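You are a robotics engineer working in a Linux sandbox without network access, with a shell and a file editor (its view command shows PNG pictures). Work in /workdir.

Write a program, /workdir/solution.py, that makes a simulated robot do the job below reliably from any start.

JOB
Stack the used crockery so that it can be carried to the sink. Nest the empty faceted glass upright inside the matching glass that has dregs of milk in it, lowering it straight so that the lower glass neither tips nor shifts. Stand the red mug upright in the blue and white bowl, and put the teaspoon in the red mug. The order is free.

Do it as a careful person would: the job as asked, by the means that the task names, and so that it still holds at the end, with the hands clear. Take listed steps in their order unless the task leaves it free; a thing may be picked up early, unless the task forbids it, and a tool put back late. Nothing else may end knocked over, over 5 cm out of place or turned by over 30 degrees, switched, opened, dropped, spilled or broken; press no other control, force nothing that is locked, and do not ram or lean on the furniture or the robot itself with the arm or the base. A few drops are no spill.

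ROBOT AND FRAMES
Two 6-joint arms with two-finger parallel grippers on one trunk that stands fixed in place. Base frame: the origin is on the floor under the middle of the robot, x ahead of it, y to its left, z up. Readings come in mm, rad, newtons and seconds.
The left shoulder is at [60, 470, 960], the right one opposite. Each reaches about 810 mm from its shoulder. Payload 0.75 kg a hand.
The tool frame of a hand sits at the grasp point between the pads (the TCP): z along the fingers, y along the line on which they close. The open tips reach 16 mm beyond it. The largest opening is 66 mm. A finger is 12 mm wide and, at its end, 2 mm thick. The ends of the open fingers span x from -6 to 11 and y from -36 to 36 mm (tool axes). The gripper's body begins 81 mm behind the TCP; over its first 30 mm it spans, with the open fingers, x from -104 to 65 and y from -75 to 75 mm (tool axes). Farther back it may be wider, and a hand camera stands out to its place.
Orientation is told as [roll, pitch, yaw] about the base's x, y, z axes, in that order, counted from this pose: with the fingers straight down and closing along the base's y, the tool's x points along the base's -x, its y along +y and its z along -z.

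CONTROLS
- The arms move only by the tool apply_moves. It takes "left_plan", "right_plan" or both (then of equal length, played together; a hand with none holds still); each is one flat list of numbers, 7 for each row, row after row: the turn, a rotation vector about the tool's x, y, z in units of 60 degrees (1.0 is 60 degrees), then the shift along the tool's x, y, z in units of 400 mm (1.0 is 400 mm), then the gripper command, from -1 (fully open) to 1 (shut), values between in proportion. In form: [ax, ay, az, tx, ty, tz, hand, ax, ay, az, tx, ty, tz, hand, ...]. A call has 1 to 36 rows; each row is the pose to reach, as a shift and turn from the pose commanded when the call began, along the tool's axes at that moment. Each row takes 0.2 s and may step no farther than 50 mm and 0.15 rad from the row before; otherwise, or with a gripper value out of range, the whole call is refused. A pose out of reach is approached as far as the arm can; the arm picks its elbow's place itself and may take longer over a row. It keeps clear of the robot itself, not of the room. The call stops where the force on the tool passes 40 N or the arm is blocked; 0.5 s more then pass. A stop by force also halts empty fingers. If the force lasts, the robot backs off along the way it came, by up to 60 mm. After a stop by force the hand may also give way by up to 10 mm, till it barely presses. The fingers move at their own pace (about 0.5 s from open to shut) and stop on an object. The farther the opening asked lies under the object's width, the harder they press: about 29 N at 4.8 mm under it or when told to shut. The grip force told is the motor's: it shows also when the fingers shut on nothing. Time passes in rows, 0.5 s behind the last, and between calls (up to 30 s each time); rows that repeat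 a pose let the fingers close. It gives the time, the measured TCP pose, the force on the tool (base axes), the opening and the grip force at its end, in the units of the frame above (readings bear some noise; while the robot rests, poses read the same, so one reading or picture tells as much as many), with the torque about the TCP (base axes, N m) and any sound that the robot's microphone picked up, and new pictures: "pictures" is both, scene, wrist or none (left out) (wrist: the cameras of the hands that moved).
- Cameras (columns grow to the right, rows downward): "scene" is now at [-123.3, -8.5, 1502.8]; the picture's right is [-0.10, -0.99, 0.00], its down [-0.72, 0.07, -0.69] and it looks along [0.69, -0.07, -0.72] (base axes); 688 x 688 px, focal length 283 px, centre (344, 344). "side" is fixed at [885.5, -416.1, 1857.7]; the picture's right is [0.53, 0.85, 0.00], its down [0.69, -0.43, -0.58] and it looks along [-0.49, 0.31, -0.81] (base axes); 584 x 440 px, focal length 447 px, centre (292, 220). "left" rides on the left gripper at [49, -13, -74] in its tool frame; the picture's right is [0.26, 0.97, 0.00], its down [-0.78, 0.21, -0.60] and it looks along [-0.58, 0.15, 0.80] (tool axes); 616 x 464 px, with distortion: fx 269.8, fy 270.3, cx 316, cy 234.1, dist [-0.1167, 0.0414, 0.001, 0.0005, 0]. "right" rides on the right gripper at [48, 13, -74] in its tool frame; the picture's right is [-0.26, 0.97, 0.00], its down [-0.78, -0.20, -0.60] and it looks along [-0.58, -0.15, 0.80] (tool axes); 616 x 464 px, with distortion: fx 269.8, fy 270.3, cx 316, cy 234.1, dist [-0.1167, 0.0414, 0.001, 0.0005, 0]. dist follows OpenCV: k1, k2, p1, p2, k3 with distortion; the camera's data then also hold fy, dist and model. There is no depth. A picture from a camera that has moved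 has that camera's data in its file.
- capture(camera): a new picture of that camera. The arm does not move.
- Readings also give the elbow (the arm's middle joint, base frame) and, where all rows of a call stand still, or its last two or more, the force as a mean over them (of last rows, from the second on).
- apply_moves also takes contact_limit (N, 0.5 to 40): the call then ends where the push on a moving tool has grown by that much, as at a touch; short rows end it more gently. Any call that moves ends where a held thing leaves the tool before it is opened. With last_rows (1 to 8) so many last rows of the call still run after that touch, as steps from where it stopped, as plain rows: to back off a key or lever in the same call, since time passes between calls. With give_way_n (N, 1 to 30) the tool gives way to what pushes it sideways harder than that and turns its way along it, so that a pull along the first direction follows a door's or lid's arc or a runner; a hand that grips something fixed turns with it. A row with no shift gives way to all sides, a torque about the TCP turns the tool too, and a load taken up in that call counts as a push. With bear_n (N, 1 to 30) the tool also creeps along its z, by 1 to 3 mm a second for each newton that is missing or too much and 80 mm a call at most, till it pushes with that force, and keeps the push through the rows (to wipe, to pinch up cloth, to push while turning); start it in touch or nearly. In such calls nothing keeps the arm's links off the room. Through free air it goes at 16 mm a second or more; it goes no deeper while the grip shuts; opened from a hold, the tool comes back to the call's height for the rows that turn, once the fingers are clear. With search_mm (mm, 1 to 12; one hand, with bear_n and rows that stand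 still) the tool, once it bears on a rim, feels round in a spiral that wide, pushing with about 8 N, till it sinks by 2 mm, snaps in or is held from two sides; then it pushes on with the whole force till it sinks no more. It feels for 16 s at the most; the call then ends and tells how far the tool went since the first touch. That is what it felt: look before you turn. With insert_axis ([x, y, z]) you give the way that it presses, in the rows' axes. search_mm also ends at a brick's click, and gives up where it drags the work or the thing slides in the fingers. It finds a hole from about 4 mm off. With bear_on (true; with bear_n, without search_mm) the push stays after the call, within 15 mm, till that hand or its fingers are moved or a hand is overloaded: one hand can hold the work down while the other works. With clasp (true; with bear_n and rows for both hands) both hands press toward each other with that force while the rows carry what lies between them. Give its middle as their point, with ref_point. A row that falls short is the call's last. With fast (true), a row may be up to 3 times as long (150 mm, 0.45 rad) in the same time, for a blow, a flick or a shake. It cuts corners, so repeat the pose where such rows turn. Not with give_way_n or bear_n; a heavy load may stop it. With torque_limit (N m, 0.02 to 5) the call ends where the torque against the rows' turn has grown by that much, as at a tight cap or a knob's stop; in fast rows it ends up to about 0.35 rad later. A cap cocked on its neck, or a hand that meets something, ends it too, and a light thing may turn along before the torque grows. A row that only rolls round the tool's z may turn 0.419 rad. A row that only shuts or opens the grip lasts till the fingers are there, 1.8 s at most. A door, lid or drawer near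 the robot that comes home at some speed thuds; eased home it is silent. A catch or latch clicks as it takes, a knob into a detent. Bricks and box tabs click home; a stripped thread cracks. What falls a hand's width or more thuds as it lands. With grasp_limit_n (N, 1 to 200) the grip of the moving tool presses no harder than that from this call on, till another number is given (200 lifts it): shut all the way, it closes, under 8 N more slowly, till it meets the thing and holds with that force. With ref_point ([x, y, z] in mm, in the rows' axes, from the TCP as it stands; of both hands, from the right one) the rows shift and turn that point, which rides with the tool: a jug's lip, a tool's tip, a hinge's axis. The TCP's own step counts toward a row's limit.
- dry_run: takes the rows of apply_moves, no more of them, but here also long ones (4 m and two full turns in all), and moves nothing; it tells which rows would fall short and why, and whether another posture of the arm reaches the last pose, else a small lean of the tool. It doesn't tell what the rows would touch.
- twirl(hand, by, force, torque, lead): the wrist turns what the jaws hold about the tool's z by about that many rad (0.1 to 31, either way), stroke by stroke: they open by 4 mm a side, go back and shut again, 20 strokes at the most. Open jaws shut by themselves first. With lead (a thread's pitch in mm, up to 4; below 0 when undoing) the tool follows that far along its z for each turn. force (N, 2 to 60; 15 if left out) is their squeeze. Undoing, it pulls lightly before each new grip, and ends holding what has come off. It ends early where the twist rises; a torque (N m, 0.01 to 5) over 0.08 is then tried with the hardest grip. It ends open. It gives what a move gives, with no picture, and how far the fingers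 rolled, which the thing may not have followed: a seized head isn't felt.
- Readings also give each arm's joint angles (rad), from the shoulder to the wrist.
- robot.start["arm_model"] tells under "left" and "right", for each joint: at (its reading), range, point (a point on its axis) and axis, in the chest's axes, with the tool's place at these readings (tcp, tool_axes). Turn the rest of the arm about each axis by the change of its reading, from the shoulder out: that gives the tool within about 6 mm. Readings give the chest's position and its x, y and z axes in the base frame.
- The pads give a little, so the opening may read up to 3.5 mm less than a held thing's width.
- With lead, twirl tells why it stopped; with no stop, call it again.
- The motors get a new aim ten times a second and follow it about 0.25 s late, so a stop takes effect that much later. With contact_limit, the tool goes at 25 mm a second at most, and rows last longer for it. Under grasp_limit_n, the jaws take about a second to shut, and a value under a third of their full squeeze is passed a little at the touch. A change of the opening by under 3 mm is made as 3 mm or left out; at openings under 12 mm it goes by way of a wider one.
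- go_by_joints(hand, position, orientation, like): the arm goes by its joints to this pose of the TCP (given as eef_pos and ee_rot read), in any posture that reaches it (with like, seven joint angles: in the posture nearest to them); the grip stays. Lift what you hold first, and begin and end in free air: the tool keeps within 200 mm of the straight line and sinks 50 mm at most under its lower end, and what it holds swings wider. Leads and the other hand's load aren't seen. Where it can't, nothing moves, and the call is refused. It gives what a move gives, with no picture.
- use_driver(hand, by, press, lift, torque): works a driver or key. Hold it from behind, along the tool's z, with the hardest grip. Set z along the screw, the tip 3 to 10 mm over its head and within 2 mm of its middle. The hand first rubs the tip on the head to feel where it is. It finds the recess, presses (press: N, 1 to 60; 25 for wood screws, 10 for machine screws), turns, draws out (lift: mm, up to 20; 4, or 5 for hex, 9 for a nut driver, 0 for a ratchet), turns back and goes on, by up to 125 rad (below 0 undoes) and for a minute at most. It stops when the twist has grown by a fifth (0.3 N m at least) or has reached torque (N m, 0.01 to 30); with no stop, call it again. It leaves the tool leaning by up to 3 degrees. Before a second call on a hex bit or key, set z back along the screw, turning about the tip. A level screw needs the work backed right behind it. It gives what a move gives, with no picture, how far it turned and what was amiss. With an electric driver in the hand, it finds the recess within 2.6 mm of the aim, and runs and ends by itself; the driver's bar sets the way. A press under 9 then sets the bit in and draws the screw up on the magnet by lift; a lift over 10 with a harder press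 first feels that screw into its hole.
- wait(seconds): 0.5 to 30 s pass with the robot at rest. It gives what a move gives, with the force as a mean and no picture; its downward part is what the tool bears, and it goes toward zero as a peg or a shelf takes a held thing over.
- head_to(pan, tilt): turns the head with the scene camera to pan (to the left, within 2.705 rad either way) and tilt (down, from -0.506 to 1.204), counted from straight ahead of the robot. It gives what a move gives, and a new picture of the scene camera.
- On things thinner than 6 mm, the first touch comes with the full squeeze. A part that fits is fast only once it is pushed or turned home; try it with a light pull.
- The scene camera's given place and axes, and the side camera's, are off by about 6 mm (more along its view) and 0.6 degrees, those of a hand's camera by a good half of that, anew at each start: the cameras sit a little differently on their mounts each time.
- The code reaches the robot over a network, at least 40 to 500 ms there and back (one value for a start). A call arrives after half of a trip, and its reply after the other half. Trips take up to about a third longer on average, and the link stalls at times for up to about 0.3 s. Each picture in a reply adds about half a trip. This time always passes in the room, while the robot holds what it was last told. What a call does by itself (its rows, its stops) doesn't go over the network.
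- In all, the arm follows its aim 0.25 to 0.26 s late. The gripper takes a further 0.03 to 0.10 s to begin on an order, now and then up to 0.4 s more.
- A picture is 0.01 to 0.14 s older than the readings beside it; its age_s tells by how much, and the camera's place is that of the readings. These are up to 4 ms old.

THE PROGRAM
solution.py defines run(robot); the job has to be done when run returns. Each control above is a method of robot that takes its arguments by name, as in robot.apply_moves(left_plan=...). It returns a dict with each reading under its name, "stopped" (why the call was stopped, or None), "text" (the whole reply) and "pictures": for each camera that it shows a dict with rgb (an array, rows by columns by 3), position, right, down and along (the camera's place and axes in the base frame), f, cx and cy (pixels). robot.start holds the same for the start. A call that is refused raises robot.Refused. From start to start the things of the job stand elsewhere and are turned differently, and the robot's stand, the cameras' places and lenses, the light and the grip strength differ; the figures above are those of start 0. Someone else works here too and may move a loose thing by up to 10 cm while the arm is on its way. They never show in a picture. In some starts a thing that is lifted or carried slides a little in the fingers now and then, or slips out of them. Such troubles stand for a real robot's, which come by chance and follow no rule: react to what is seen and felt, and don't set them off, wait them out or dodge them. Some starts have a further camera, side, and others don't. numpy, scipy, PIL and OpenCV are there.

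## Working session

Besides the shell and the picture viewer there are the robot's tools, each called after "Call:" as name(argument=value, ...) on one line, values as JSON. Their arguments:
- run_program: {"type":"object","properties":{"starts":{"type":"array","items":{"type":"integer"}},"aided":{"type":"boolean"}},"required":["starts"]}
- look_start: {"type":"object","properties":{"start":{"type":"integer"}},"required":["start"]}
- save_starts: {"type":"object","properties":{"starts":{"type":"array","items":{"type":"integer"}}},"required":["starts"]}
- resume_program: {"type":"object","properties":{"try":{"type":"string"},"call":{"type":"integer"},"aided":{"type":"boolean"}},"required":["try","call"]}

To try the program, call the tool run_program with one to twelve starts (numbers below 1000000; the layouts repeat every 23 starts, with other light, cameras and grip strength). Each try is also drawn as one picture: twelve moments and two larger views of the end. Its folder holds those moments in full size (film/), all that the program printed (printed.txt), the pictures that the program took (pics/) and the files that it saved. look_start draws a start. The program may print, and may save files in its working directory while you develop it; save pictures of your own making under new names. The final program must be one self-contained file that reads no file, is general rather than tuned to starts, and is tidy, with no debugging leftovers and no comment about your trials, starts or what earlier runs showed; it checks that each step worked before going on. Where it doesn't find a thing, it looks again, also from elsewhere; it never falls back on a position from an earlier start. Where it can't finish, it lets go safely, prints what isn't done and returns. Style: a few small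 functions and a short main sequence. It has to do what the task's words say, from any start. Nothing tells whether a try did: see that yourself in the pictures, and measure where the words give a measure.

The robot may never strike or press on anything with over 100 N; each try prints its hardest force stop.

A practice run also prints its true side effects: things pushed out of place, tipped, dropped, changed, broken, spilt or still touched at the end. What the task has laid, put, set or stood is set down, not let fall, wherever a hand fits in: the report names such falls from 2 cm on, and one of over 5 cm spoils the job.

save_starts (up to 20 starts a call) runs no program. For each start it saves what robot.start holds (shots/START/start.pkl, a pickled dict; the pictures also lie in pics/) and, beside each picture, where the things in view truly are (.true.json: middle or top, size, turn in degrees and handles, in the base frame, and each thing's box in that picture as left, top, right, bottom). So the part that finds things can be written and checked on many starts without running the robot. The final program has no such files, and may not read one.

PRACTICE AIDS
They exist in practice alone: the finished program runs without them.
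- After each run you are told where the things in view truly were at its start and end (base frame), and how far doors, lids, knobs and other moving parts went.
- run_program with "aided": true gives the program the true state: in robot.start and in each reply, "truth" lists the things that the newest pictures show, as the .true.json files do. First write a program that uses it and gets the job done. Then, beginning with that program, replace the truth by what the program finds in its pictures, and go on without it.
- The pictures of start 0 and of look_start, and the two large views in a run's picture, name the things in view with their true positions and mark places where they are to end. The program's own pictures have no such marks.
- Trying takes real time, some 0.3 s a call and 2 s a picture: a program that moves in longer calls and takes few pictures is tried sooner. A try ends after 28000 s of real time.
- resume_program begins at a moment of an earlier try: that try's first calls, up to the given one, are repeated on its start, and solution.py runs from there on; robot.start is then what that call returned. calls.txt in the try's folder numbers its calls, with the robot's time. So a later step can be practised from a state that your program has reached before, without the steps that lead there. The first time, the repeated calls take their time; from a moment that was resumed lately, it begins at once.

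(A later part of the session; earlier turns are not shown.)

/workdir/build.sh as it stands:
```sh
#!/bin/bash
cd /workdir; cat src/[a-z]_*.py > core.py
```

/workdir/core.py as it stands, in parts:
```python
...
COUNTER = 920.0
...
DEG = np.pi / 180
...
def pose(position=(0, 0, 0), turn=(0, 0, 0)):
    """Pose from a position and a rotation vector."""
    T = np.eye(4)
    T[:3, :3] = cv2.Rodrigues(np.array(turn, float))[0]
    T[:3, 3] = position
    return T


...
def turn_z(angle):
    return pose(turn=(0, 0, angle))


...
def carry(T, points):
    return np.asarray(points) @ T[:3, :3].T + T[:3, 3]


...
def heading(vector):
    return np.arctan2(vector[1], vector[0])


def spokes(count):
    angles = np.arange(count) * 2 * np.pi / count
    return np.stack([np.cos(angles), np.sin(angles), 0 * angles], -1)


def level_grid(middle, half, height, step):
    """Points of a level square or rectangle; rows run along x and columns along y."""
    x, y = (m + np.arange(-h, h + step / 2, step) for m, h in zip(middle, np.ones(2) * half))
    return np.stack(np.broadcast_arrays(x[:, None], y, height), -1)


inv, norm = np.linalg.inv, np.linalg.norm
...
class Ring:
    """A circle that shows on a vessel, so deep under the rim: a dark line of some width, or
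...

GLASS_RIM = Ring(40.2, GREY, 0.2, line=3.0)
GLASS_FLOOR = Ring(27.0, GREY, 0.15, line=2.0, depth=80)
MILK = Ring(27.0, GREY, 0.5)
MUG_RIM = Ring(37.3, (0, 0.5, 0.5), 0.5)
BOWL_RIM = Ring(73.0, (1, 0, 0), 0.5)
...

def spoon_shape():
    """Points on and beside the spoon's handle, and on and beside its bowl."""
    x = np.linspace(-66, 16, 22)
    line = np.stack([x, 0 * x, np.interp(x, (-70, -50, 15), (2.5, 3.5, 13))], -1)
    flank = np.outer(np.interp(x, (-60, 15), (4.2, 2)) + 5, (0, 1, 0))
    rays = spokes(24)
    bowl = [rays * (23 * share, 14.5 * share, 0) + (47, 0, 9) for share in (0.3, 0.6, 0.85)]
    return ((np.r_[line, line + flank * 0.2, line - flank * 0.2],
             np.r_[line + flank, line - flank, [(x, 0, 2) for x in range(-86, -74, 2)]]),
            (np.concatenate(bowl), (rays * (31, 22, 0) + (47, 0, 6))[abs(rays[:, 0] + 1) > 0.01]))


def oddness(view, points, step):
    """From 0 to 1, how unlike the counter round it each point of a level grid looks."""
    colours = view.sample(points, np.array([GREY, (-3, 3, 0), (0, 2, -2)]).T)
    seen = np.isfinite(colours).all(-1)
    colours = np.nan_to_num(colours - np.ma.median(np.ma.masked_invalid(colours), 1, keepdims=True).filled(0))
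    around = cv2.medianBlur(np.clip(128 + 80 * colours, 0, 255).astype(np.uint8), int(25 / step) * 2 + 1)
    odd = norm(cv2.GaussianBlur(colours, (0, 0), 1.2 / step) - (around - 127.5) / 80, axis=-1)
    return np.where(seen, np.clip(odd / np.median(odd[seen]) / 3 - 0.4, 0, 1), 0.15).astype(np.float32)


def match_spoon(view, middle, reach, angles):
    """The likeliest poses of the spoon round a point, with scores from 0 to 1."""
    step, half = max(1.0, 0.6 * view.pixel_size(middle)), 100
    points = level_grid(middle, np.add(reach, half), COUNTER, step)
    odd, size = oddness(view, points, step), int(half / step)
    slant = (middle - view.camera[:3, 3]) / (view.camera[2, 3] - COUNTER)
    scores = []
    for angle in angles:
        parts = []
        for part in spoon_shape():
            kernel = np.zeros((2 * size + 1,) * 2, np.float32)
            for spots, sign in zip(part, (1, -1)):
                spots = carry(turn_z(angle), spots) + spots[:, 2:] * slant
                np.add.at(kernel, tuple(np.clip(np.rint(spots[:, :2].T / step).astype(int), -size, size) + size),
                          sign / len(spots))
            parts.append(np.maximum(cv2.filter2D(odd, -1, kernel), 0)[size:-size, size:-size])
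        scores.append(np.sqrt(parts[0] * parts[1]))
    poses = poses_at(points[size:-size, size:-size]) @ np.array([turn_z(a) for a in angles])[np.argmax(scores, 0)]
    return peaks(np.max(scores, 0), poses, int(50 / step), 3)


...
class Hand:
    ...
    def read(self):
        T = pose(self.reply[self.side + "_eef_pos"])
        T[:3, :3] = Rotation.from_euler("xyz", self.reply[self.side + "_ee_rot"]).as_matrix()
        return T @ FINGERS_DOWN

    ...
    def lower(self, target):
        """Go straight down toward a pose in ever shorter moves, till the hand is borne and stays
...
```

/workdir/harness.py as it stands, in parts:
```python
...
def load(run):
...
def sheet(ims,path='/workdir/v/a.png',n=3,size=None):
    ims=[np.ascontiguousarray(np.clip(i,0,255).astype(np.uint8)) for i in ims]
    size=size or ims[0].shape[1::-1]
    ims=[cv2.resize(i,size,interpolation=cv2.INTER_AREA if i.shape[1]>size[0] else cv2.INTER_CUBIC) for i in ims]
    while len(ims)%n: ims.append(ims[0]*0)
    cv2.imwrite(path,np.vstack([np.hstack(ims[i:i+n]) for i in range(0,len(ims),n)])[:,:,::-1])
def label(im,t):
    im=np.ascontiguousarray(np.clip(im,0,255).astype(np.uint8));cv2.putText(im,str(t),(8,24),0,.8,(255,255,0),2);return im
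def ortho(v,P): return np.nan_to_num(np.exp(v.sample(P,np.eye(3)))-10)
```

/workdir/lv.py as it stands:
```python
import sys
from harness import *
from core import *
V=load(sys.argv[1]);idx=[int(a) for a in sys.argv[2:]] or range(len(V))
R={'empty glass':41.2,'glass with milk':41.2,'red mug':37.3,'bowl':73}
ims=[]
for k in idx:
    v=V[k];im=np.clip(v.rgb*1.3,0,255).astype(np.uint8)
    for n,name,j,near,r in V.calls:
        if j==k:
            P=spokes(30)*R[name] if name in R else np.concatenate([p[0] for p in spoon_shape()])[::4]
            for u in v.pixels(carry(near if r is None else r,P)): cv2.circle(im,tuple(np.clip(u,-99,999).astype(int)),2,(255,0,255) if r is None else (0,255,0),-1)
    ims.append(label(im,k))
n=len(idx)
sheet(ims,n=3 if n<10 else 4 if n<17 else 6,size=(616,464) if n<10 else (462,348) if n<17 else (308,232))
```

View /workdir/runs/010_start4/film.png

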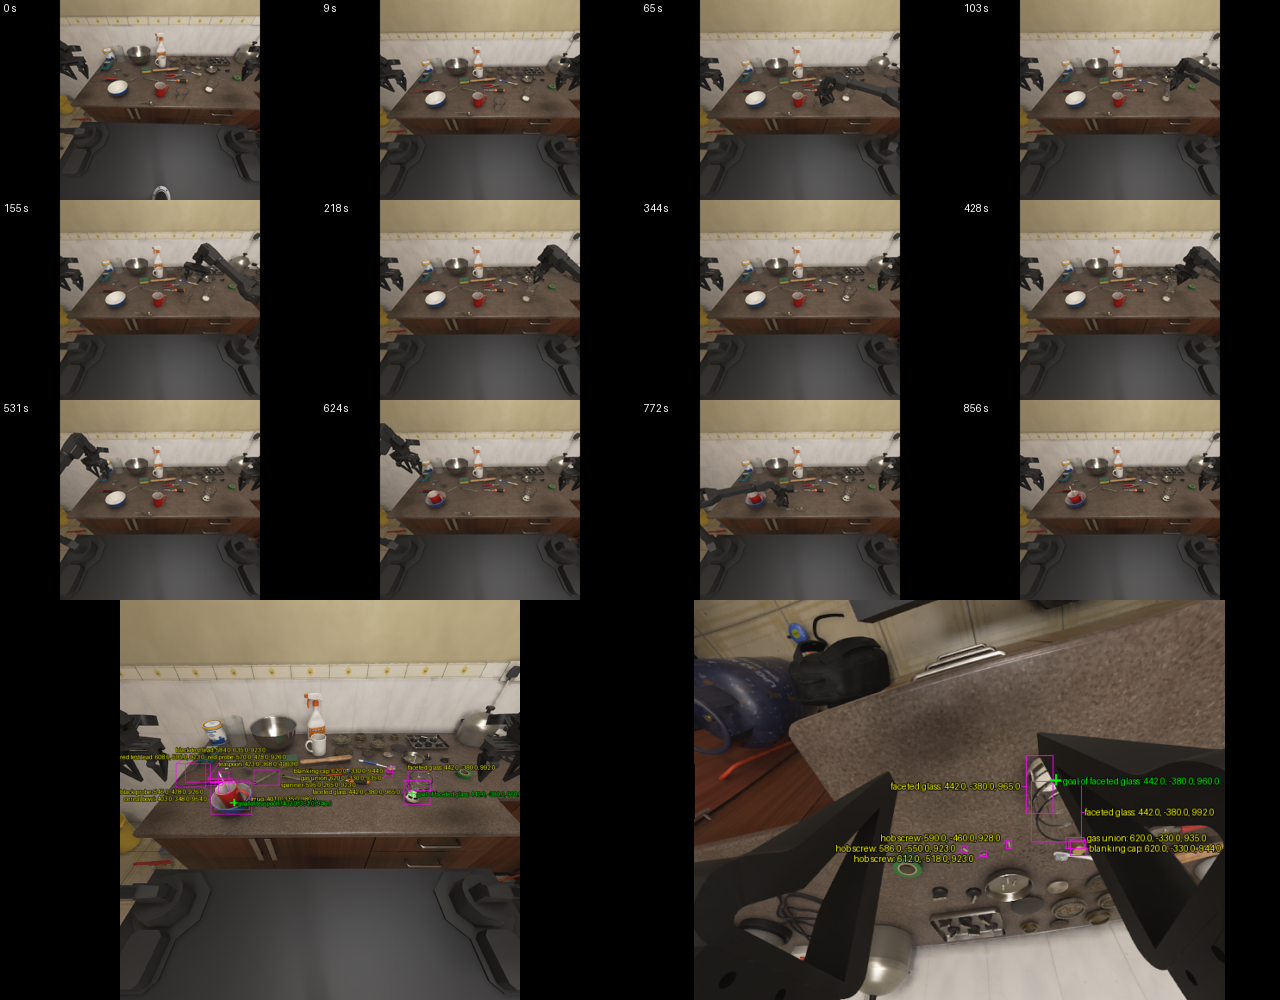

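```bash
cd /workdir
cut -c1-200 runs/010_start1/printed.txt | grep -v "^   settle" | grep -v "lower c" | grep -v located | head -70; grep "lower c" runs/010_start1/printed.txt | awk '{printf "%s %s %s ..",$2,$3,$4; for(i=NF-4;i<=NF;i++) printf " %s",$i; print ""}'; sed -i 's/41.2/40.2/g' lv.py; python lv.py 010_start4 69 72 73 74 75 76 78 79 90
```

```text
overview bowl [array([326., 394.])]
overview red mug [array([435., 215.]), array([412., 135.]), array([515., -97.])]
overview glass with milk [array([ 464., -310.])]
overview empty glass [array([393., -52.]), array([459., 587.]), array([445., 217.])]
overview teaspoon [array([284., 197.]), array([535., 134.]), array([523., 565.])]
calib left 3 [ 1.1 -0.   0.1 -2.1  0.5 -2. ] [-6.2  1.5  8.5]
calib right 3 [-0.7  0.   0.2  0.9 -0.9  0.7] [ 3.5  1.5 -2.8]
 v6 c22 glass with milk: a=0.88 [ 465.2 -302.4 1010. ] yaw 0 tilt 0.0 d [ 0.4 -0.8  0. ] | err [ 1.2 -2.4  0. ] true yaw -175.0 tilt 0
 v7 c24 glass with milk: a=0.74 [ 465.  -301.1 1010. ] yaw 0 tilt 0.0 d [-0.1  1.4  0. ] | err [ 1.  -1.1  0. ] true yaw -175.0 tilt 0
 v8 c26 empty glass: a=0.71 [ 388.   -43.3 1010. ] yaw 0 tilt 0.0 d [0.3 0.6 0. ] | err [ 3.  -1.3  0. ] true yaw 0.0 tilt 0
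 v9 c28 empty glass: a=0.89 [ 386.3  -42.9 1010. ] yaw -0 tilt 0.0 d [-1.6  0.3  0. ] | err [ 1.3 -0.9  0. ] true yaw 0.0 tilt 0
PLAN t50 empty glass right tilt 10 [ 1.   0.6  0.8 -0.1  1.6 -2.7]  [-0.2 -0.1  0.8  0.4 -1.3 -0.1] [-0.4 -0.3 -3.3] 14
 v10 c30 empty glass: a=1.00 [ 387.3  -42.  1010. ] yaw -0 tilt 0.0 d [ 1.  1. -0.] | err [ 2.3  0.  -0. ] true yaw 0.0 tilt 0
 v11 c32 empty glass: a=0.75 [ 386.9  -43.3 1010. ] yaw -0 tilt 0.0 d [-0.4 -1.3  0. ] | err [ 1.9 -1.3 -0. ] true yaw 0.0 tilt 0
Trouble: the fingers do not get round the empty glass.
  let go 28.1 None
 v12 c45 glass with milk: a=0.83 [ 464.2 -301.7 1010. ] yaw 0 tilt 0.0 d [ 0.2  0.4 -0. ] | err [ 0.2 -1.7  0. ] true yaw -175.0 tilt 0
 v13 c47 glass with milk: a=0.74 [ 464.5 -299.7 1010. ] yaw 0 tilt 0.0 d [0.3 2.  0. ] | err [0.5 0.3 0. ] true yaw -175.0 tilt 0
 v14 c49 empty glass: a=0.84 [ 387.1  -43.5 1010. ] yaw 0 tilt 0.0 d [-0.3 -0.7  0. ] | err [ 2.1 -1.5  0. ] true yaw 0.0 tilt 0
 v15 c51 empty glass: a=0.88 [ 387.   -43.3 1010. ] yaw 0 tilt 0.0 d [-0.1  0.2  0. ] | err [ 2.  -1.3  0. ] true yaw 0.0 tilt 0
PLAN t99 empty glass right tilt 10 [0.9 0.4 1.1 0.1 1.5 2.2]  [-0.3  0.1  0.8  0.5 -1.3 -0.2] [-0.3  0.1 -4. ] 30
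 v16 c53 empty glass: a=0.78 [ 387.6  -42.4 1010. ] yaw 0 tilt 0.0 d [ 0.6  1.  -0. ] | err [ 2.6 -0.4 -0. ] true yaw 0.0 tilt 0
 v17 c55 empty glass: a=0.82 [ 389.3  -43.8 1010. ] yaw 0 tilt 0.0 d [ 1.7 -1.4 -0. ] | err [ 4.3 -1.8 -0. ] true yaw 0.0 tilt 0
 v18 c71 HELD empty glass: a=0.80 [ 390.   -43.8 1025.3] yaw 0 tilt 1.5 hold [ 3.9 40.5  4.3] chg [-0.5  0.3  0.8  0.9  1.3 -0.3] | err [ 4.  -1.8  1.3] true yaw 0.0 tilt 0
 v19 c72 HELD empty glass: a=0.88 [ 390.2  -43.7 1025.1] yaw 1 tilt 1.5 hold [ 3.9 40.8  4.5] chg [-0.   0.3  0.2  0.1 -0.  -0.2] | err [ 4.2 -1.7  1.1] true yaw 0.0 tilt 0
   STOP 73 stopped in row 7 (right hand): the held thing left the tool; the commanded pose is now the measured one
Trouble: the empty glass is not between the fingers.
  let go 0.0 None
 v20 c79 glass with milk: a=0.86 [ 463.9 -301.6 1010. ] yaw 0 tilt 0.0 d [ 0.4  0.6 -0. ] | err [-0.1 -1.6  0. ] true yaw -175.0 tilt 0
 v21 c81 glass with milk: a=0.74 [ 463.6 -299.9 1010. ] yaw 0 tilt 0.0 d [-0.3  1.6  0. ] | err [-0.4  0.1  0. ] true yaw -175.0 tilt 0
 v22 c83 empty glass: a=0.88 [ 336.6  -60.9 1010. ] yaw -0 tilt 0.0 d [0.8 0.9 0. ] | err [ 1.6 -1.9  0. ] true yaw -2.0 tilt 0
 v23 c85 empty glass: a=0.82 [ 336.3  -60.  1010. ] yaw -0 tilt 0.0 d [-0.2  0.9  0. ] | err [ 1.3 -1.   0. ] true yaw -2.0 tilt 0
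PLAN t159 empty glass right tilt 10 [1.  0.3 1.4 0.1 1.4 2.3]  [-0.4 -0.   0.5  0.7 -1.  -0.1] [-0.1  0.2 -1.2] 48
 v24 c87 empty glass: a=0.74 [ 336.8  -59.7 1010. ] yaw -0 tilt 0.0 d [ 0.4  0.3 -0. ] | err [ 1.8 -0.7 -0. ] true yaw -2.0 tilt 0
 v25 c89 empty glass: a=0.85 [ 338.8  -61.1 1010. ] yaw -0 tilt 0.0 d [ 2.  -1.4 -0. ] | err [ 3.8 -2.1 -0. ] true yaw -2.0 tilt 0
 v26 c104 HELD empty glass: a=0.88 [ 339.6  -63.1 1027.1] yaw 2 tilt 1.6 hold [ 4.1 40.5 -1.4] chg [-1.   0.3 -1.2  0.7  1.6 -1.2] | err [ 4.6 -2.1  1.1] true yaw -4.0 tilt 0
 v27 c105 HELD empty glass: a=0.90 [ 339.9  -63.1 1026.8] yaw 3 tilt 1.7 hold [ 4.  40.8 -1.2] chg [-0.1  0.3  0.2  0.3  0.  -1.1] | err [ 4.9 -2.1  0.8] true yaw -4.0 tilt 0
 v28 c108 HELD empty glass: a=0.94 [ 520.4 -397.4 1118.4] yaw -45 tilt 1.7 hold [ 4.5 40.8  0.2] chg [ 0.5 -0.   1.4  0.5  0.6 -0.7] | err [ 2.4 -3.4 -1.6] true yaw -49.0 tilt 0
 v28 c108 glass with milk: a=0.80 [ 466.7 -302.  1010. ] yaw 0 tilt 0.0 d [ 3. -2.  0.] | err [ 2.7 -2.   0. ] true yaw -175.0 tilt 0
 v29 c110 HELD empty glass: a=0.90 [ 466.6 -303.5 1120.6] yaw -46 tilt 0.3 hold [ 4.4 41.   0.5] chg [-0.2  0.2  0.3 -0.1 -0.1  0.5] | err [ 2.6 -2.5 -1.4] true yaw -50.0 tilt 1
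  let go 3.7 [ 466.8 -302.5 1038.9] yaw -45 tilt 0.9
 v30 c130 empty glass: a=0.90 [ 463.9 -301.5 1037.7] yaw -45 tilt 3.4 d [-2.8  0.5  0.7] | err [-1.1 -1.5 -2.3] true yaw -49.0 tilt 1
  IS_IN empty glass True [('faceted glass', [465.0, -300.0, 995.0], 1), ('faceted glass', [465.0, -300.0, 965.0], 0), ('mug', [415.0, 207.0, 967.0], 0), ('cereal bowl', [304.0, 398.0, 954.0], 0), ('te
overview bowl [array([326., 394.])]
 v36 c146 bowl: a=0.15 None  | err [ 242.5 -582.     0. ] true yaw 148.0 tilt 0
 v41 c157 bowl: a=0.98 [303.5 398.3 988. ] yaw 0 tilt 0.0 d [0.5 0.3 0. ] | err [-0.5  0.3  0. ] true yaw 148.0 tilt 0
 v42 c159 bowl: a=0.99 [301.8 398.7 988. ] yaw 0 tilt 0.0 d [-1.7  0.4  0. ] | err [-2.2  0.7  0. ] true yaw 148.0 tilt 0
 v43 c161 red mug: a=1.00 [ 411.7  227.7 1025.7] yaw 0 tilt 2.1 d [-3.9  1.3 10.7] | err [-3.3  1.7 11.2] true yaw -90.0 tilt 0
 v44 c163 red mug: a=1.00 [ 413.2  225.4 1021.5] yaw 0 tilt 1.3 d [ 1.5 -2.2 -4.2] | err [-1.8 -0.6  7. ] true yaw -90.0 tilt 0
PLAN t301 red mug left tilt 0 [-0.6  0.2  1.5  0.1  1.5 -0.8]  [ 1.2 -0.2  0.5 -2.3  0.2 -1.3] [-0.7  0.1 -0.5] 23
 v45 c165 red mug: a=0.69 [ 413.9  225.9 1015. ] yaw -92 tilt 0.0 d [ 0.7  0.4 -6.5] | err [-1.1 -0.1  0.5] true yaw -90.0 tilt 0
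 v46 c167 red mug: a=0.72 [ 413.2  226.3 1015. ] yaw -92 tilt 0.0 d [-0.7  0.5 -0. ] | err [-1.8  0.3  0.5] true yaw -90.0 tilt 0
 v47 c182 HELD red mug: a=0.97 [ 411.5  227.5 1023.9] yaw -94 tilt 1.1 hold [  3.9 -36.9  -0.8] chg [ 0.4  0.4  0.4 -0.6 -0.5  2.2] | err [-1.5 -1.5  1.4] true yaw -90.0 tilt 2
 v48 c183 HELD red mug: a=0.97 [ 411.6  227.5 1023.8] yaw -94 tilt 1.2 hold [  3.8 -36.9  -0.6] chg [-0.  -0.1  0.2 -0.1 -0.3 -0.2] | err [-1.4 -1.5  1.3] true yaw -90.0 tilt 2
 v49 c186 HELD red mug: a=1.00 [ 302.   322.9 1107.8] yaw -90 tilt 0.7 hold [  4.  -37.   -0.5] chg [ 0.1 -0.   0.  -0.3  0.6 -0. ] | err [-1.6 -2.   1.3] true yaw -86.0 tilt 2
 v49 c186 bowl: a=1.00 [301.6 398.9 988. ] yaw 0 tilt 0.0 d [-0.2  0.2 -0. ] | err [-2.4  0.9  0. ] true yaw 148.0 tilt 0
 v50 c188 HELD red mug: a=1.00 [ 302.4  404.4 1101.2] yaw -90 tilt 0.7 hold [  3.9 -36.9  -0.7] chg [-0.1  0.1 -0.2 -0.1  0.4 -0. ] | err [-2.3 -2.5  0.7] true yaw -86.0 tilt 1
  let go 3.7 [ 301.7  403.8 1027.9] yaw -90 tilt 0.3
 v51 c207 red mug: a=1.00 [ 301.4  403.4 1032.9] yaw -90 tilt 3.0 d [-0.2  0.5  3.9] | err [-3.6 -1.6  4.4] true yaw -87.0 tilt 1
  IS_IN red mug True [('faceted glass', [465.0, -300.0, 995.0], 1), ('faceted glass', [465.0, -300.0, 965.0], 0), ('mug', [306.0, 386.0, 981.0], 1), ('cereal bowl', [304.0, 398.0, 954.0], 0), ('teaspo
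 v52 c209 red mug: a=1.00 [ 299.5  404.7 1035.3] yaw -0 tilt 1.2 d [-0.9 -0.6  2.4] | err [-5.5 -0.2  6.8] true yaw -87.0 tilt 1
 v53 c211 red mug: a=1.00 [ 301.5  403.  1032.6] yaw -0 tilt 3.5 d [ 2.  -1.7 -2.8] | err [-3.5 -1.9  4.1] true yaw -87.0 tilt 1
 v54 c213 teaspoon: a=0.64 [267.6 195.9 920. ] yaw -129 tilt 0.0 d [-4. -5.  0.] | err [ 0.6 -0.1  0. ] true yaw -129.0 tilt 0
 v55 c215 teaspoon: a=0.63 [271.6 200.9 920. ] yaw -127 tilt 0.0 d [4. 5. 0.] | err [4.6 4.9 0. ] true yaw -129.0 tilt 0
PLAN t385 teaspoon left tilt -10 [-0.7  0.   2.  -0.2  1.1  1.7]  [ 1.2 -0.2  0.3 -2.3  0.3 -1.3] [-1.  -0.1  0.3] 44
 v56 c217 teaspoon: a=0.55 [271.6 200.9 920. ] yaw -128 tilt 0.0 d [0. 0. 0.] | err [4.6 4.9 0. ] true yaw -129.0 tilt 0
 v57 c219 teaspoon: a=0.50 [273.6 204.9 920. ] yaw -123 tilt 0.0 d [2. 4. 0.] | err [6.6 8.9 0. ] true yaw -129.0 tilt 0
 v58 c233 HELD teaspoon: a=0.50 [273.4 205.9 932.6] yaw -123 tilt 0.1 hold [-43.7   0.   24.8] chg [ 0.  0.  0.  0. -0.  0.] | err [ 6.4  8.9 -0.4] true yaw -124.0 tilt 3
 v59 c234 HELD teaspoon: a=0.50 [273.4 205.9 932.6] yaw -123 tilt 0.1 hold [-43.7   0.   24.8] chg [ 0.  0.  0.  0. -0.  0.] | err [ 6.4  8.9 -0.4] true yaw -124.0 tilt 3
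 v60 c238 HELD teaspoon: a=0.50 [ 371.5  344.9 1123.8] yaw 91 tilt 68.2 hold [-43.7   0.   24.8] chg [ 0.  0.  0.  0. -0.  0.] | err [-2.5 -5.1 16.8] true yaw 91.0 tilt 73
c39 left 13.6 .. 28.1 1028:0.1,-0.5,2.7/9 1025:0.5,-1.5,0.5/8 1022:0.6,1.0,-2.7/-8 1019:1.0,0.2,4.4/10
c67 left 3.4 .. 1020:0.4,-0.2,-2.5/-3 1017:1.2,-1.4,-0.7/-2 1014:0.9,-0.2,1.2/5 1011:1.0,-1.2,-2.7/4 1009:0.4,-0.6,3.4/-7
c100 left -0.4 .. 1020:-0.5,0.3,0.4/6 1017:-0.5,0.5,0.4/3 1014:-0.5,0.6,-1.0/6 1011:-0.3,0.3,-0.8/1 1009:-1.1,-0.5,-0.4/1
c124 left 11.4 .. 1045:-0.5,0.8,1.7/3 1041:0.4,-0.2,-1.4/4 1038:0.1,-0.2,-0.2/3 1035:-0.3,-0.4,2.4/14 1032:0.0,-0.7,5.3/12
c178 left -1.1 .. 1025:0.7,-0.9,0.6/6 1022:0.2,-0.7,1.6/3 1019:-0.3,-0.3,-1.6/4 1016:0.2,0.9,0.3/5 1015:-0.1,-0.1,-1.1/6
c201 left 8.9 .. 1036:-0.8,-0.0,-0.6/4 1032:0.4,-0.3,1.2/5 1029:-0.7,0.1,-0.5/4 1026:-0.4,0.7,1.5/7 1023:0.2,0.9,3.3/12
c229 left 2.6 .. 944:-0.1,-0.1,-0.4/5 941:-0.1,0.0,-0.2/6 938:-0.1,-0.1,-0.6/5 935:0.0,0.1,1.8/9 934:0.4,-0.1,2.6/19
c252 left 26.3 .. 1089:-0.8,-0.3,0.2/6 1081:-0.7,-0.7,0.4/6 1073:0.6,0.0,0.4/6 1066:-0.3,-1.2,2.0/12 1061:0.6,-3.4,5.9/16
c261 left 0.2 .. 8.5 945:0.4,-0.5,1.6/6 942:0.1,0.0,0.9/4 939:-0.4,-0.2,0.6/7 937:0.2,0.1,0.2/7
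c287 left 2.8 .. 945:-0.2,-0.6,-0.6/7 942:-0.0,-0.1,0.0/7 939:0.2,-0.7,-0.8/7 936:0.2,-0.4,1.4/6 935:0.4,-0.4,2.8/16
c316 left -1.1 .. 1067:0.1,0.2,0.1/6 1064:-0.0,0.1,0.5/5 1061:-0.4,-0.3,-1.2/6 1058:0.1,0.6,-0.5/6 1058:0.9,0.2,-1.1/3
```

View /workdir/v/a.png

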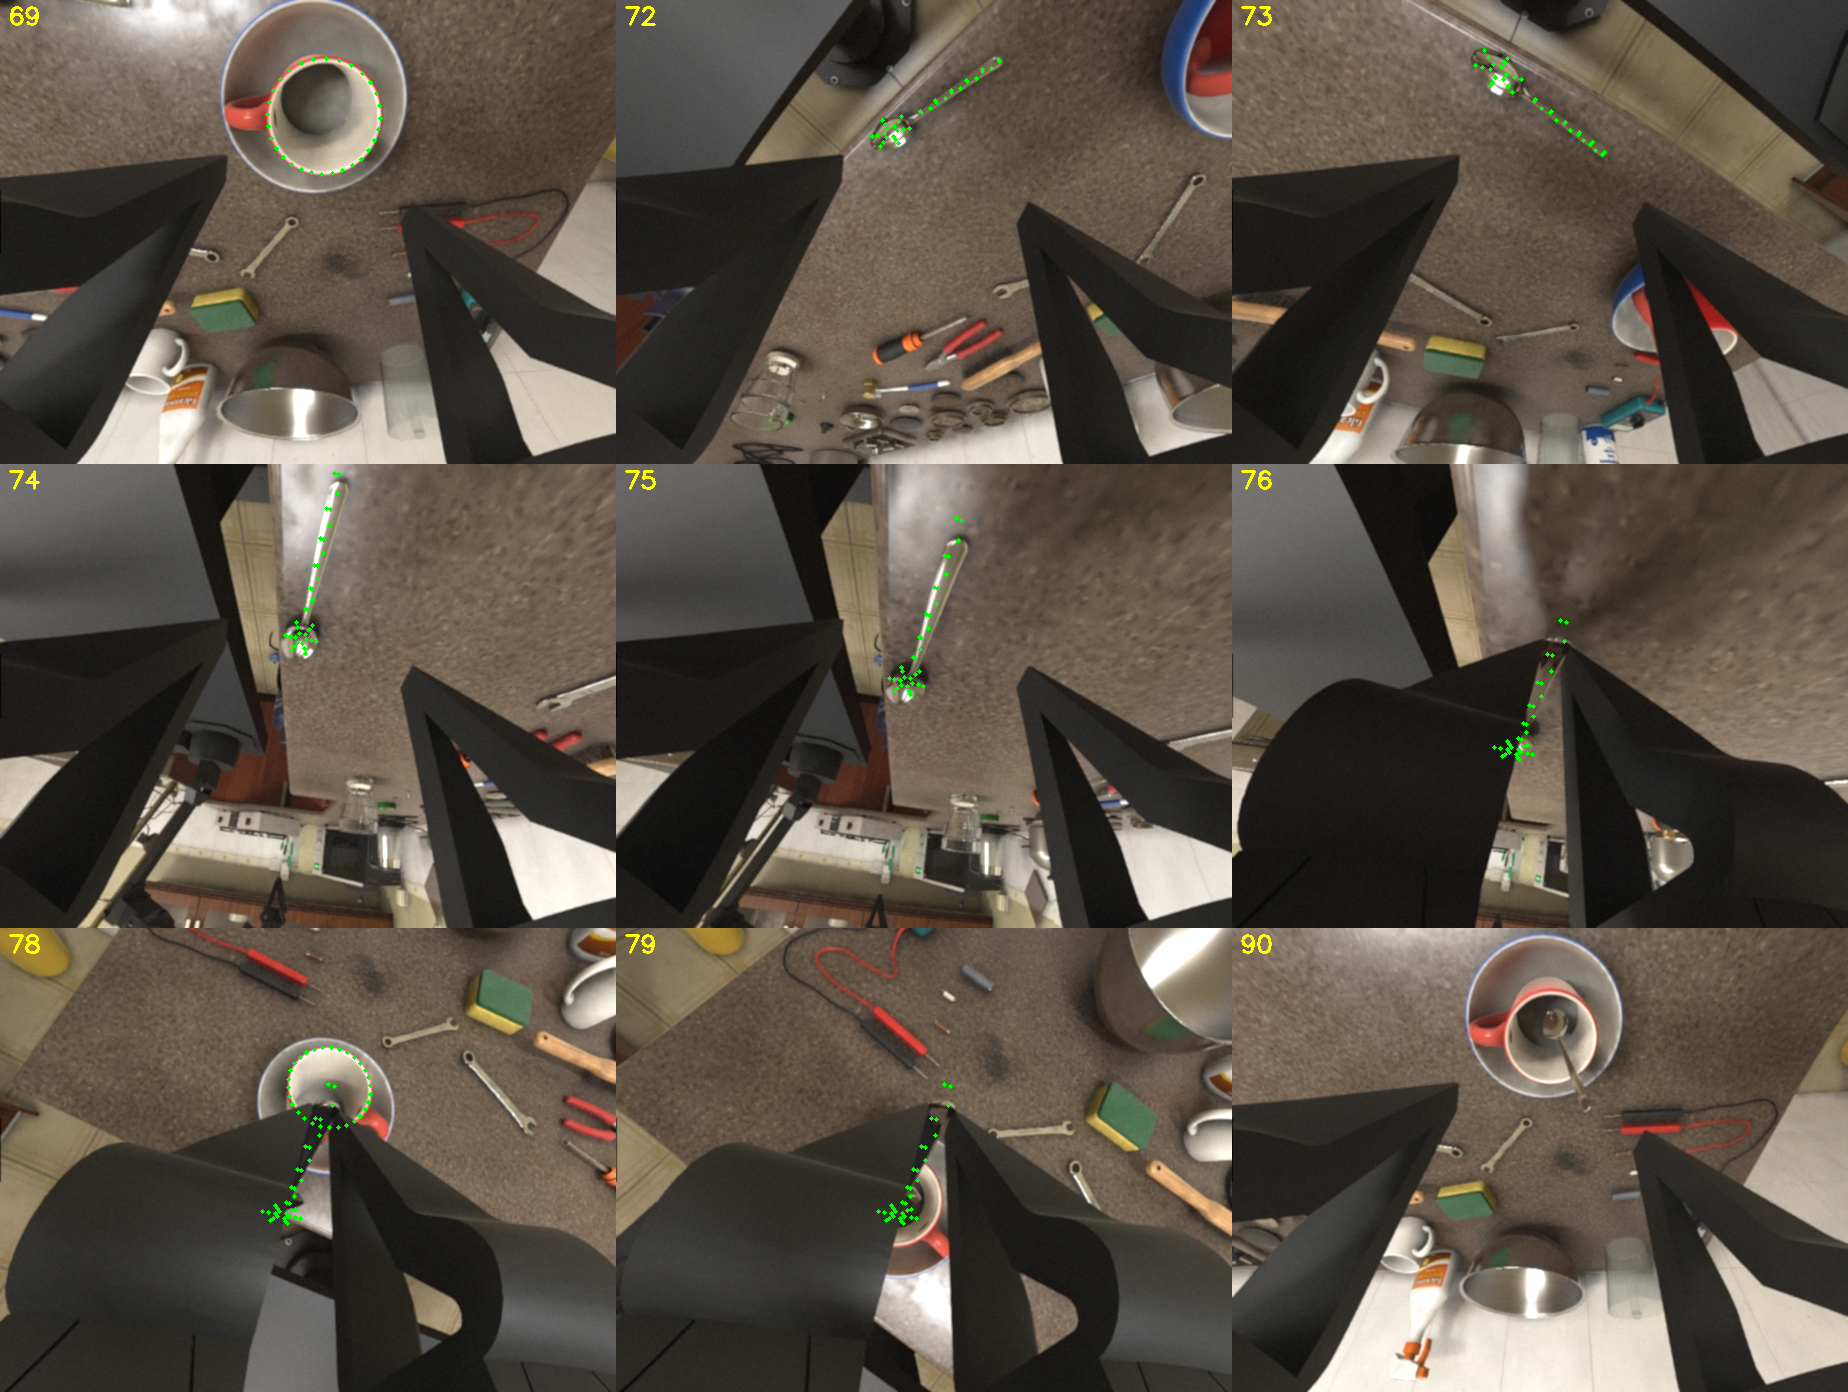

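```bash
cd /workdir && python lv.py 010_start1 18 19 22 30 31 32 41 42 72; sed -n 66,80p runs/010_start1/calls.txt; ls runs/010_start1 runs/010_start1/film; ls -la --time-style=full-iso runs/010_start*/film.png runs/010_start*/printed.txt; ls runs/010_start1/pics | head -5
```

```text
66 122.0 s apply_moves
67 123.3 s apply_moves
68 124.5 s apply_moves
69 126.0 s apply_moves
70 128.3 s apply_moves
71 128.4 s capture
72 128.7 s capture
73 131.5 s apply_moves
74 133.3 s apply_moves
75 135.6 s apply_moves
76 136.9 s apply_moves
77 139.2 s apply_moves
78 145.4 s apply_moves
79 145.6 s capture
80 150.1 s apply_moves
runs/010_start1:
calls.txt
film
film.png
log.pkl
pics
printed.txt
solution.py

runs/010_start1/film:
00_0s.png
01_8s.png
02_37s.png
03_70s.png
04_103s.png
05_131s.png
06_188s.png
07_239s.png
08_291s.png
09_361s.png
10_507s.png
11_589s.png
-rw-r--r-- 1 agent agent 1003926 1970-01-01 00:00:00.000000000 +0000 runs/010_start1/film.png
-rw-r--r-- 1 agent agent   15269 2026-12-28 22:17:04.894449300 +0000 runs/010_start1/printed.txt
-rw-r--r-- 1 agent agent 1028297 1970-01-01 00:00:00.000000000 +0000 runs/010_start4/film.png
-rw-r--r-- 1 agent agent   22808 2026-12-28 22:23:10.872056688 +0000 runs/010_start4/printed.txt
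000_left.json
000_left.png
000_right.json
000_right.png
000_scene.json
```

View /workdir/v/a.png

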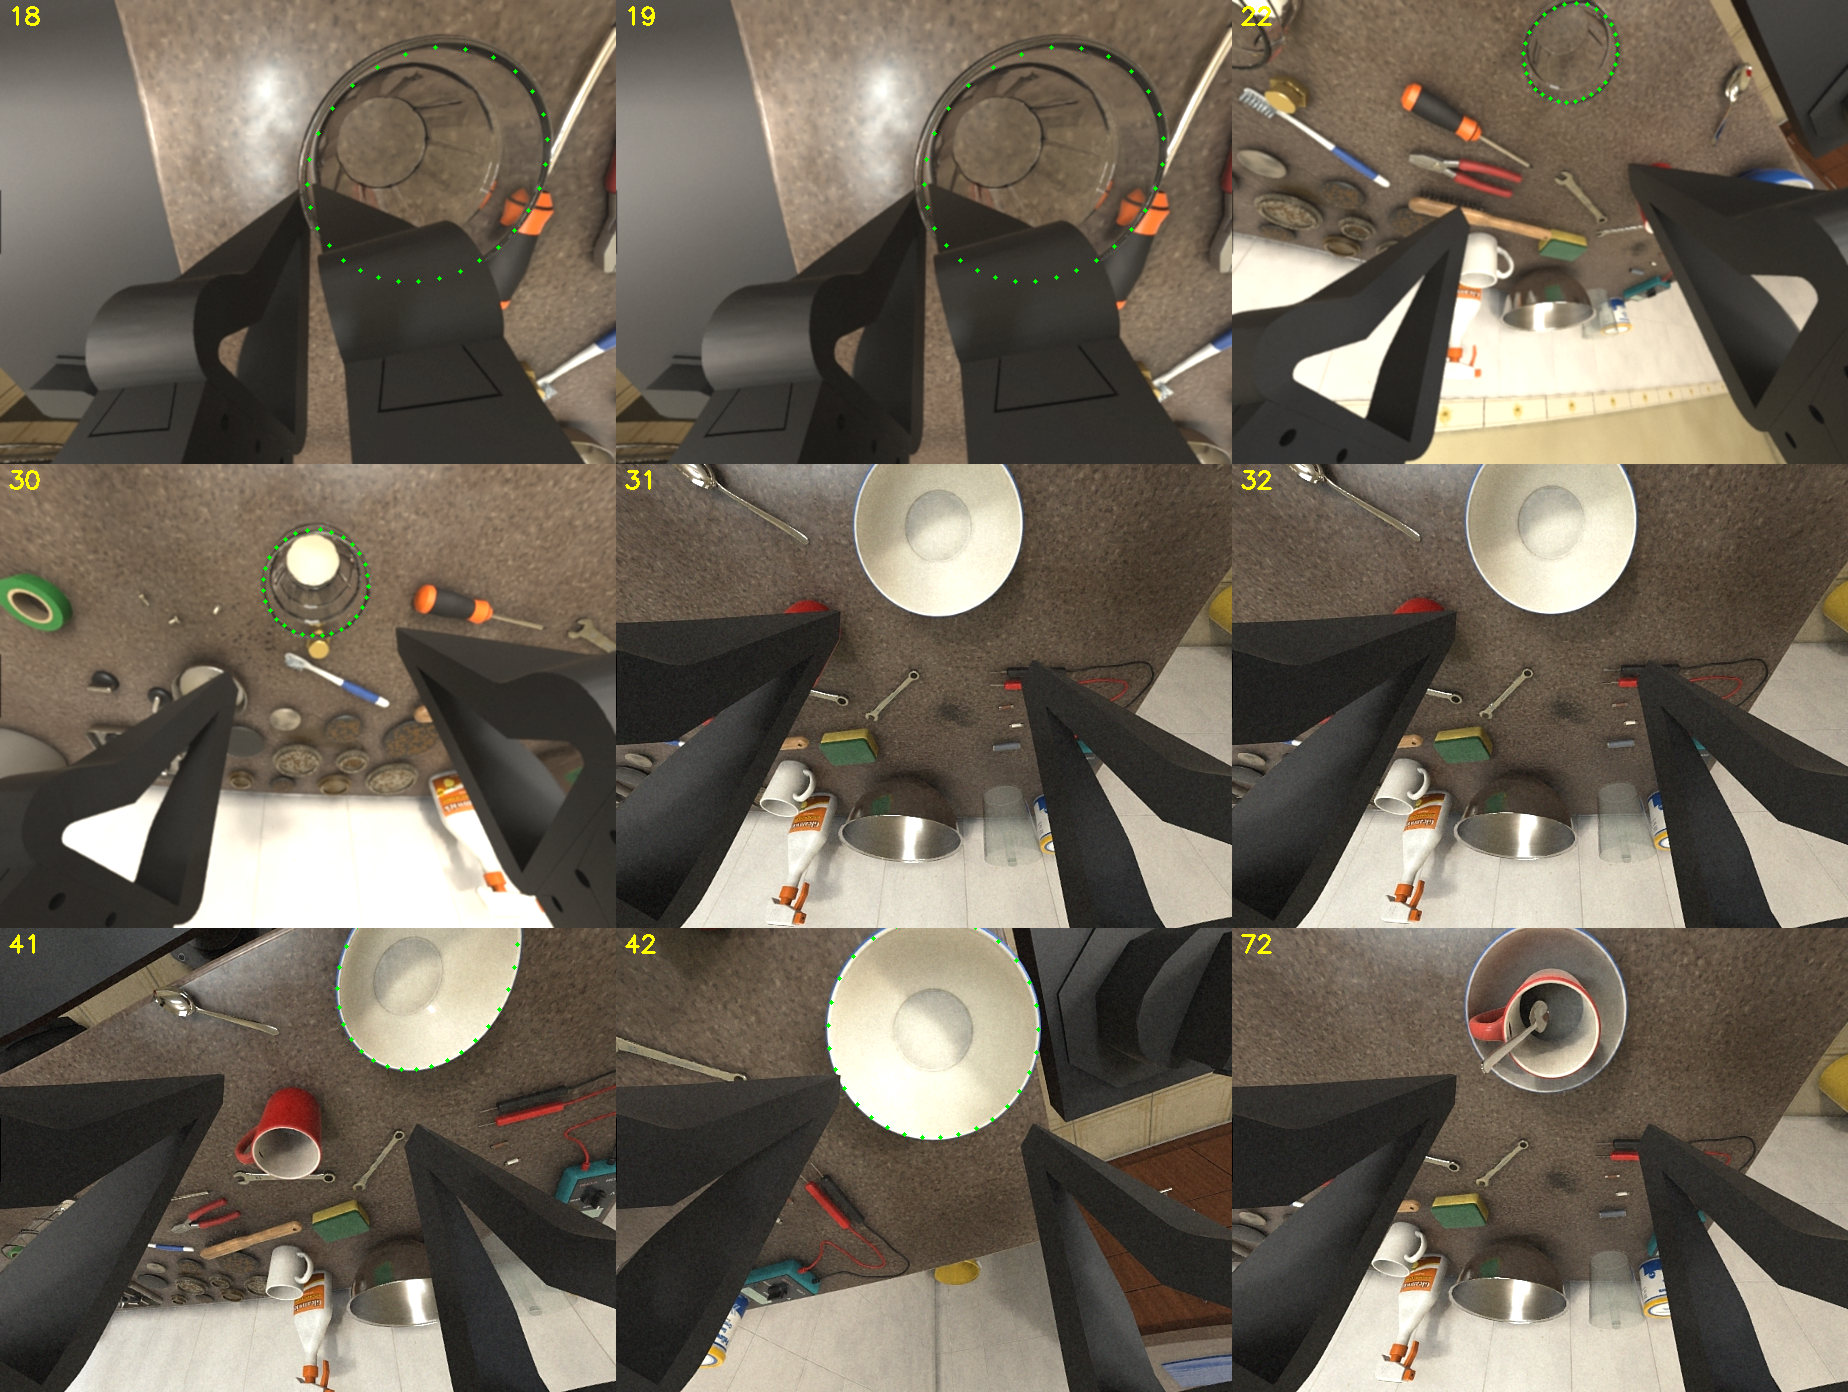

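```bash
cd /workdir && python - <<'E'
p='src/c_find.py';s=open(p).read()
s=s.replace("MUG_RIM = Ring(37.3,","MUG_RIM = Ring(38.1,")
s=s.replace("GLASS_RIM = Ring(40.2,","GLASS_RIM = Ring(40.4,").replace("GLASS_FLOOR = Ring(27.0,","GLASS_FLOOR = Ring(27.3,")
a=s.index('def spoon_shape');b=s.index('def oddness')
s=s[:a]+'''def spoon_shape():
    """Points on and beside the spoon's handle, and on and beside its bowl."""
    x = np.r_[np.linspace(-68, 16, 22), -67, -66, -65, -63]
    line = np.stack([x, 0 * x, np.interp(x, (-70, -50, 15), (2.5, 3.5, 13))], -1)
    flank = np.outer(np.interp(x, (-60, 15), (4.2, 2)) + 5, (0, 1, 0))
    rays = spokes(24)
    bowl = [rays * (23 * share, 14.5 * share, 0) + (47, 0, 9) for share in (0.3, 0.6, 0.85)]
    return ((np.r_[line, line + flank * 0.2, line - flank * 0.2],
             np.r_[line + flank, line - flank, [(x, y, 2) for x in range(-82, -71, 2) for y in (-2, 0, 2)]]),
            (np.concatenate(bowl), (rays * (29, 21, 0) + (47, 0, 7))[abs(rays[:, 0] + 1) > 0.01]))


'''+s[b:]
s=s.replace('''    slant = (middle - view.camera[:3, 3]) / (view.camera[2, 3] - COUNTER)
''','''    eye = view.camera[:3, 3] - middle
''')
s=s.replace('''                spots = carry(turn_z(angle), spots) + spots[:, 2:] * slant
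''','''                spots = eye + (carry(turn_z(angle), spots) - eye) * eye[2] / (eye[2] - spots[:, 2:])
''')
open(p,'w').write(s)
E
./build.sh; cat > t22.py <<'E'
import sys
from harness import *
from core import *
out=[]
for run in sys.argv[1:]:
    V=load(run)
    for n,name,k,near,r in V.calls:
        if name=='teaspoon' and n=='measure' and r is not None:
            v=V[k];t=[t for t in v.truth if t['name']=='teaspoon']
            if not t: continue
            t=t[0];T=pose(np.r_[t['centre'][:2],920])@turn_z(t['yaw']*DEG)
            m,sc=match_spoon(v,T[:3,3],10,heading(T[:,0])+np.arange(-7,8)*DEG)[0]
            d=inv(T)@m;d0=inv(T)@r
            print(run,k,'h',round(v.camera[2,3]-920),'old',d0[:2,3],round(heading(d0[:,0])/DEG),'new',d[:2,3],round(heading(d[:,0])/DEG),round(sc,2), 'at grasp',carry(d,(-48,0,0))[1].round(1))
E
python t22.py 010_start4 010_start1
```

```text
010_start4 72 h 266 old [0.  1.3] 0 new [-0.3  2. ] 0 0.6 at grasp 2.0
010_start4 73 h 245 old [-0.1  2.3] 0 new [-1.5  2.8] 1 0.66 at grasp 2.0
010_start4 74 h 152 old [-5.1  1.5] 3 new [-7.5  2.9] 3 0.47 at grasp 0.3
010_start4 75 h 109 old [-10.8  -0.4] 2 new [ 0.2 -1. ] -2 0.4 at grasp 0.7
010_start4 82 h 260 old [-2.  1.] 3 new [-0.  1.] 3 0.54 at grasp -1.5
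010_start4 83 h 242 old [-1.1  3. ] 1 new [0.9 3. ] 1 0.55 at grasp 2.2
010_start4 84 h 152 old [-5.   0.9] 4 new [-9.   0.8] 5 0.54 at grasp -3.3
010_start4 85 h 108 old [-7.  -0.1] 2 new [5.  0.1] 2 0.53 at grasp -1.6
010_start1 54 h 267 old [-0.3  0.5] 0 new [-1.4  0.1] 0 0.62 at grasp 0.1
010_start1 55 h 243 old [-6.7  0.5] 2 new [-9.2  0.3] 3 0.59 at grasp -2.3
010_start1 56 h 167 old [-6.7  0.5] 1 new [-1.4  0.1] 1 0.57 at grasp -0.7
010_start1 57 h 124 old [-11.1  -0.5] 6 new [ 2.  -0.9] 5 0.5 at grasp -5.1
010_start1 64 h 267 old [-6.2  4.5] 3 new [2.7 5.1] 4 0.53 at grasp 1.8
010_start1 65 h 240 old [0.5 5. ] 2 new [4.5 6.2] 3 0.62 at grasp 3.7
010_start1 66 h 158 old [-0.3  4.5] 0 new [-2.1  3.4] -1 0.62 at grasp 4.3
010_start1 67 h 114 old [2.7 5.1] 0 new [-2.4  2.1] 1 0.67 at grasp 1.2
```

```bash
cd /workdir && cat > t23.py <<'E'
import sys
from harness import *
from core import *
ims=[]
for run,ks in (('010_start4',(72,73,74,75,84,85)),('010_start1',(54,55,56,57,64,67))):
    V=load(run)
    for k in ks:
        v=V[k];t=[t for t in v.truth if t['name']=='teaspoon'][0];T=pose(np.r_[t['centre'][:2],920])@turn_z(t['yaw']*DEG)
        G=level_grid((0,0),(100,40),0,0.5).transpose(1,0,2).copy()
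        G[...,2]=np.interp(G[...,0],(-70,-50,15,30,70),(2.5,3.5,13,9,9))
        im=np.clip(ortho(v,carry(T,G))*1.4,0,255).astype(np.uint8).copy()
        for x in (-70,-48,24,70): cv2.line(im,(200+2*x,0),(200+2*x,30),(0,255,0),1)
        G=carry(T,level_grid((0,0),(100,40),3,1).transpose(1,0,2))
        P=level_grid(T[:2,3],110,920,1.0);odd=oddness(v,P,1.0)
        uv=(G[...,1::-1]-P[0,0,1::-1]).astype(np.float32)
        o=cv2.resize(cv2.remap(odd,uv,None,1),im.shape[1::-1])
        ims.append(np.vstack([label(im,k),np.dstack([o*255]*3)]))
sheet(ims,n=4)
E
python t23.py
```

```text
(no output)
```

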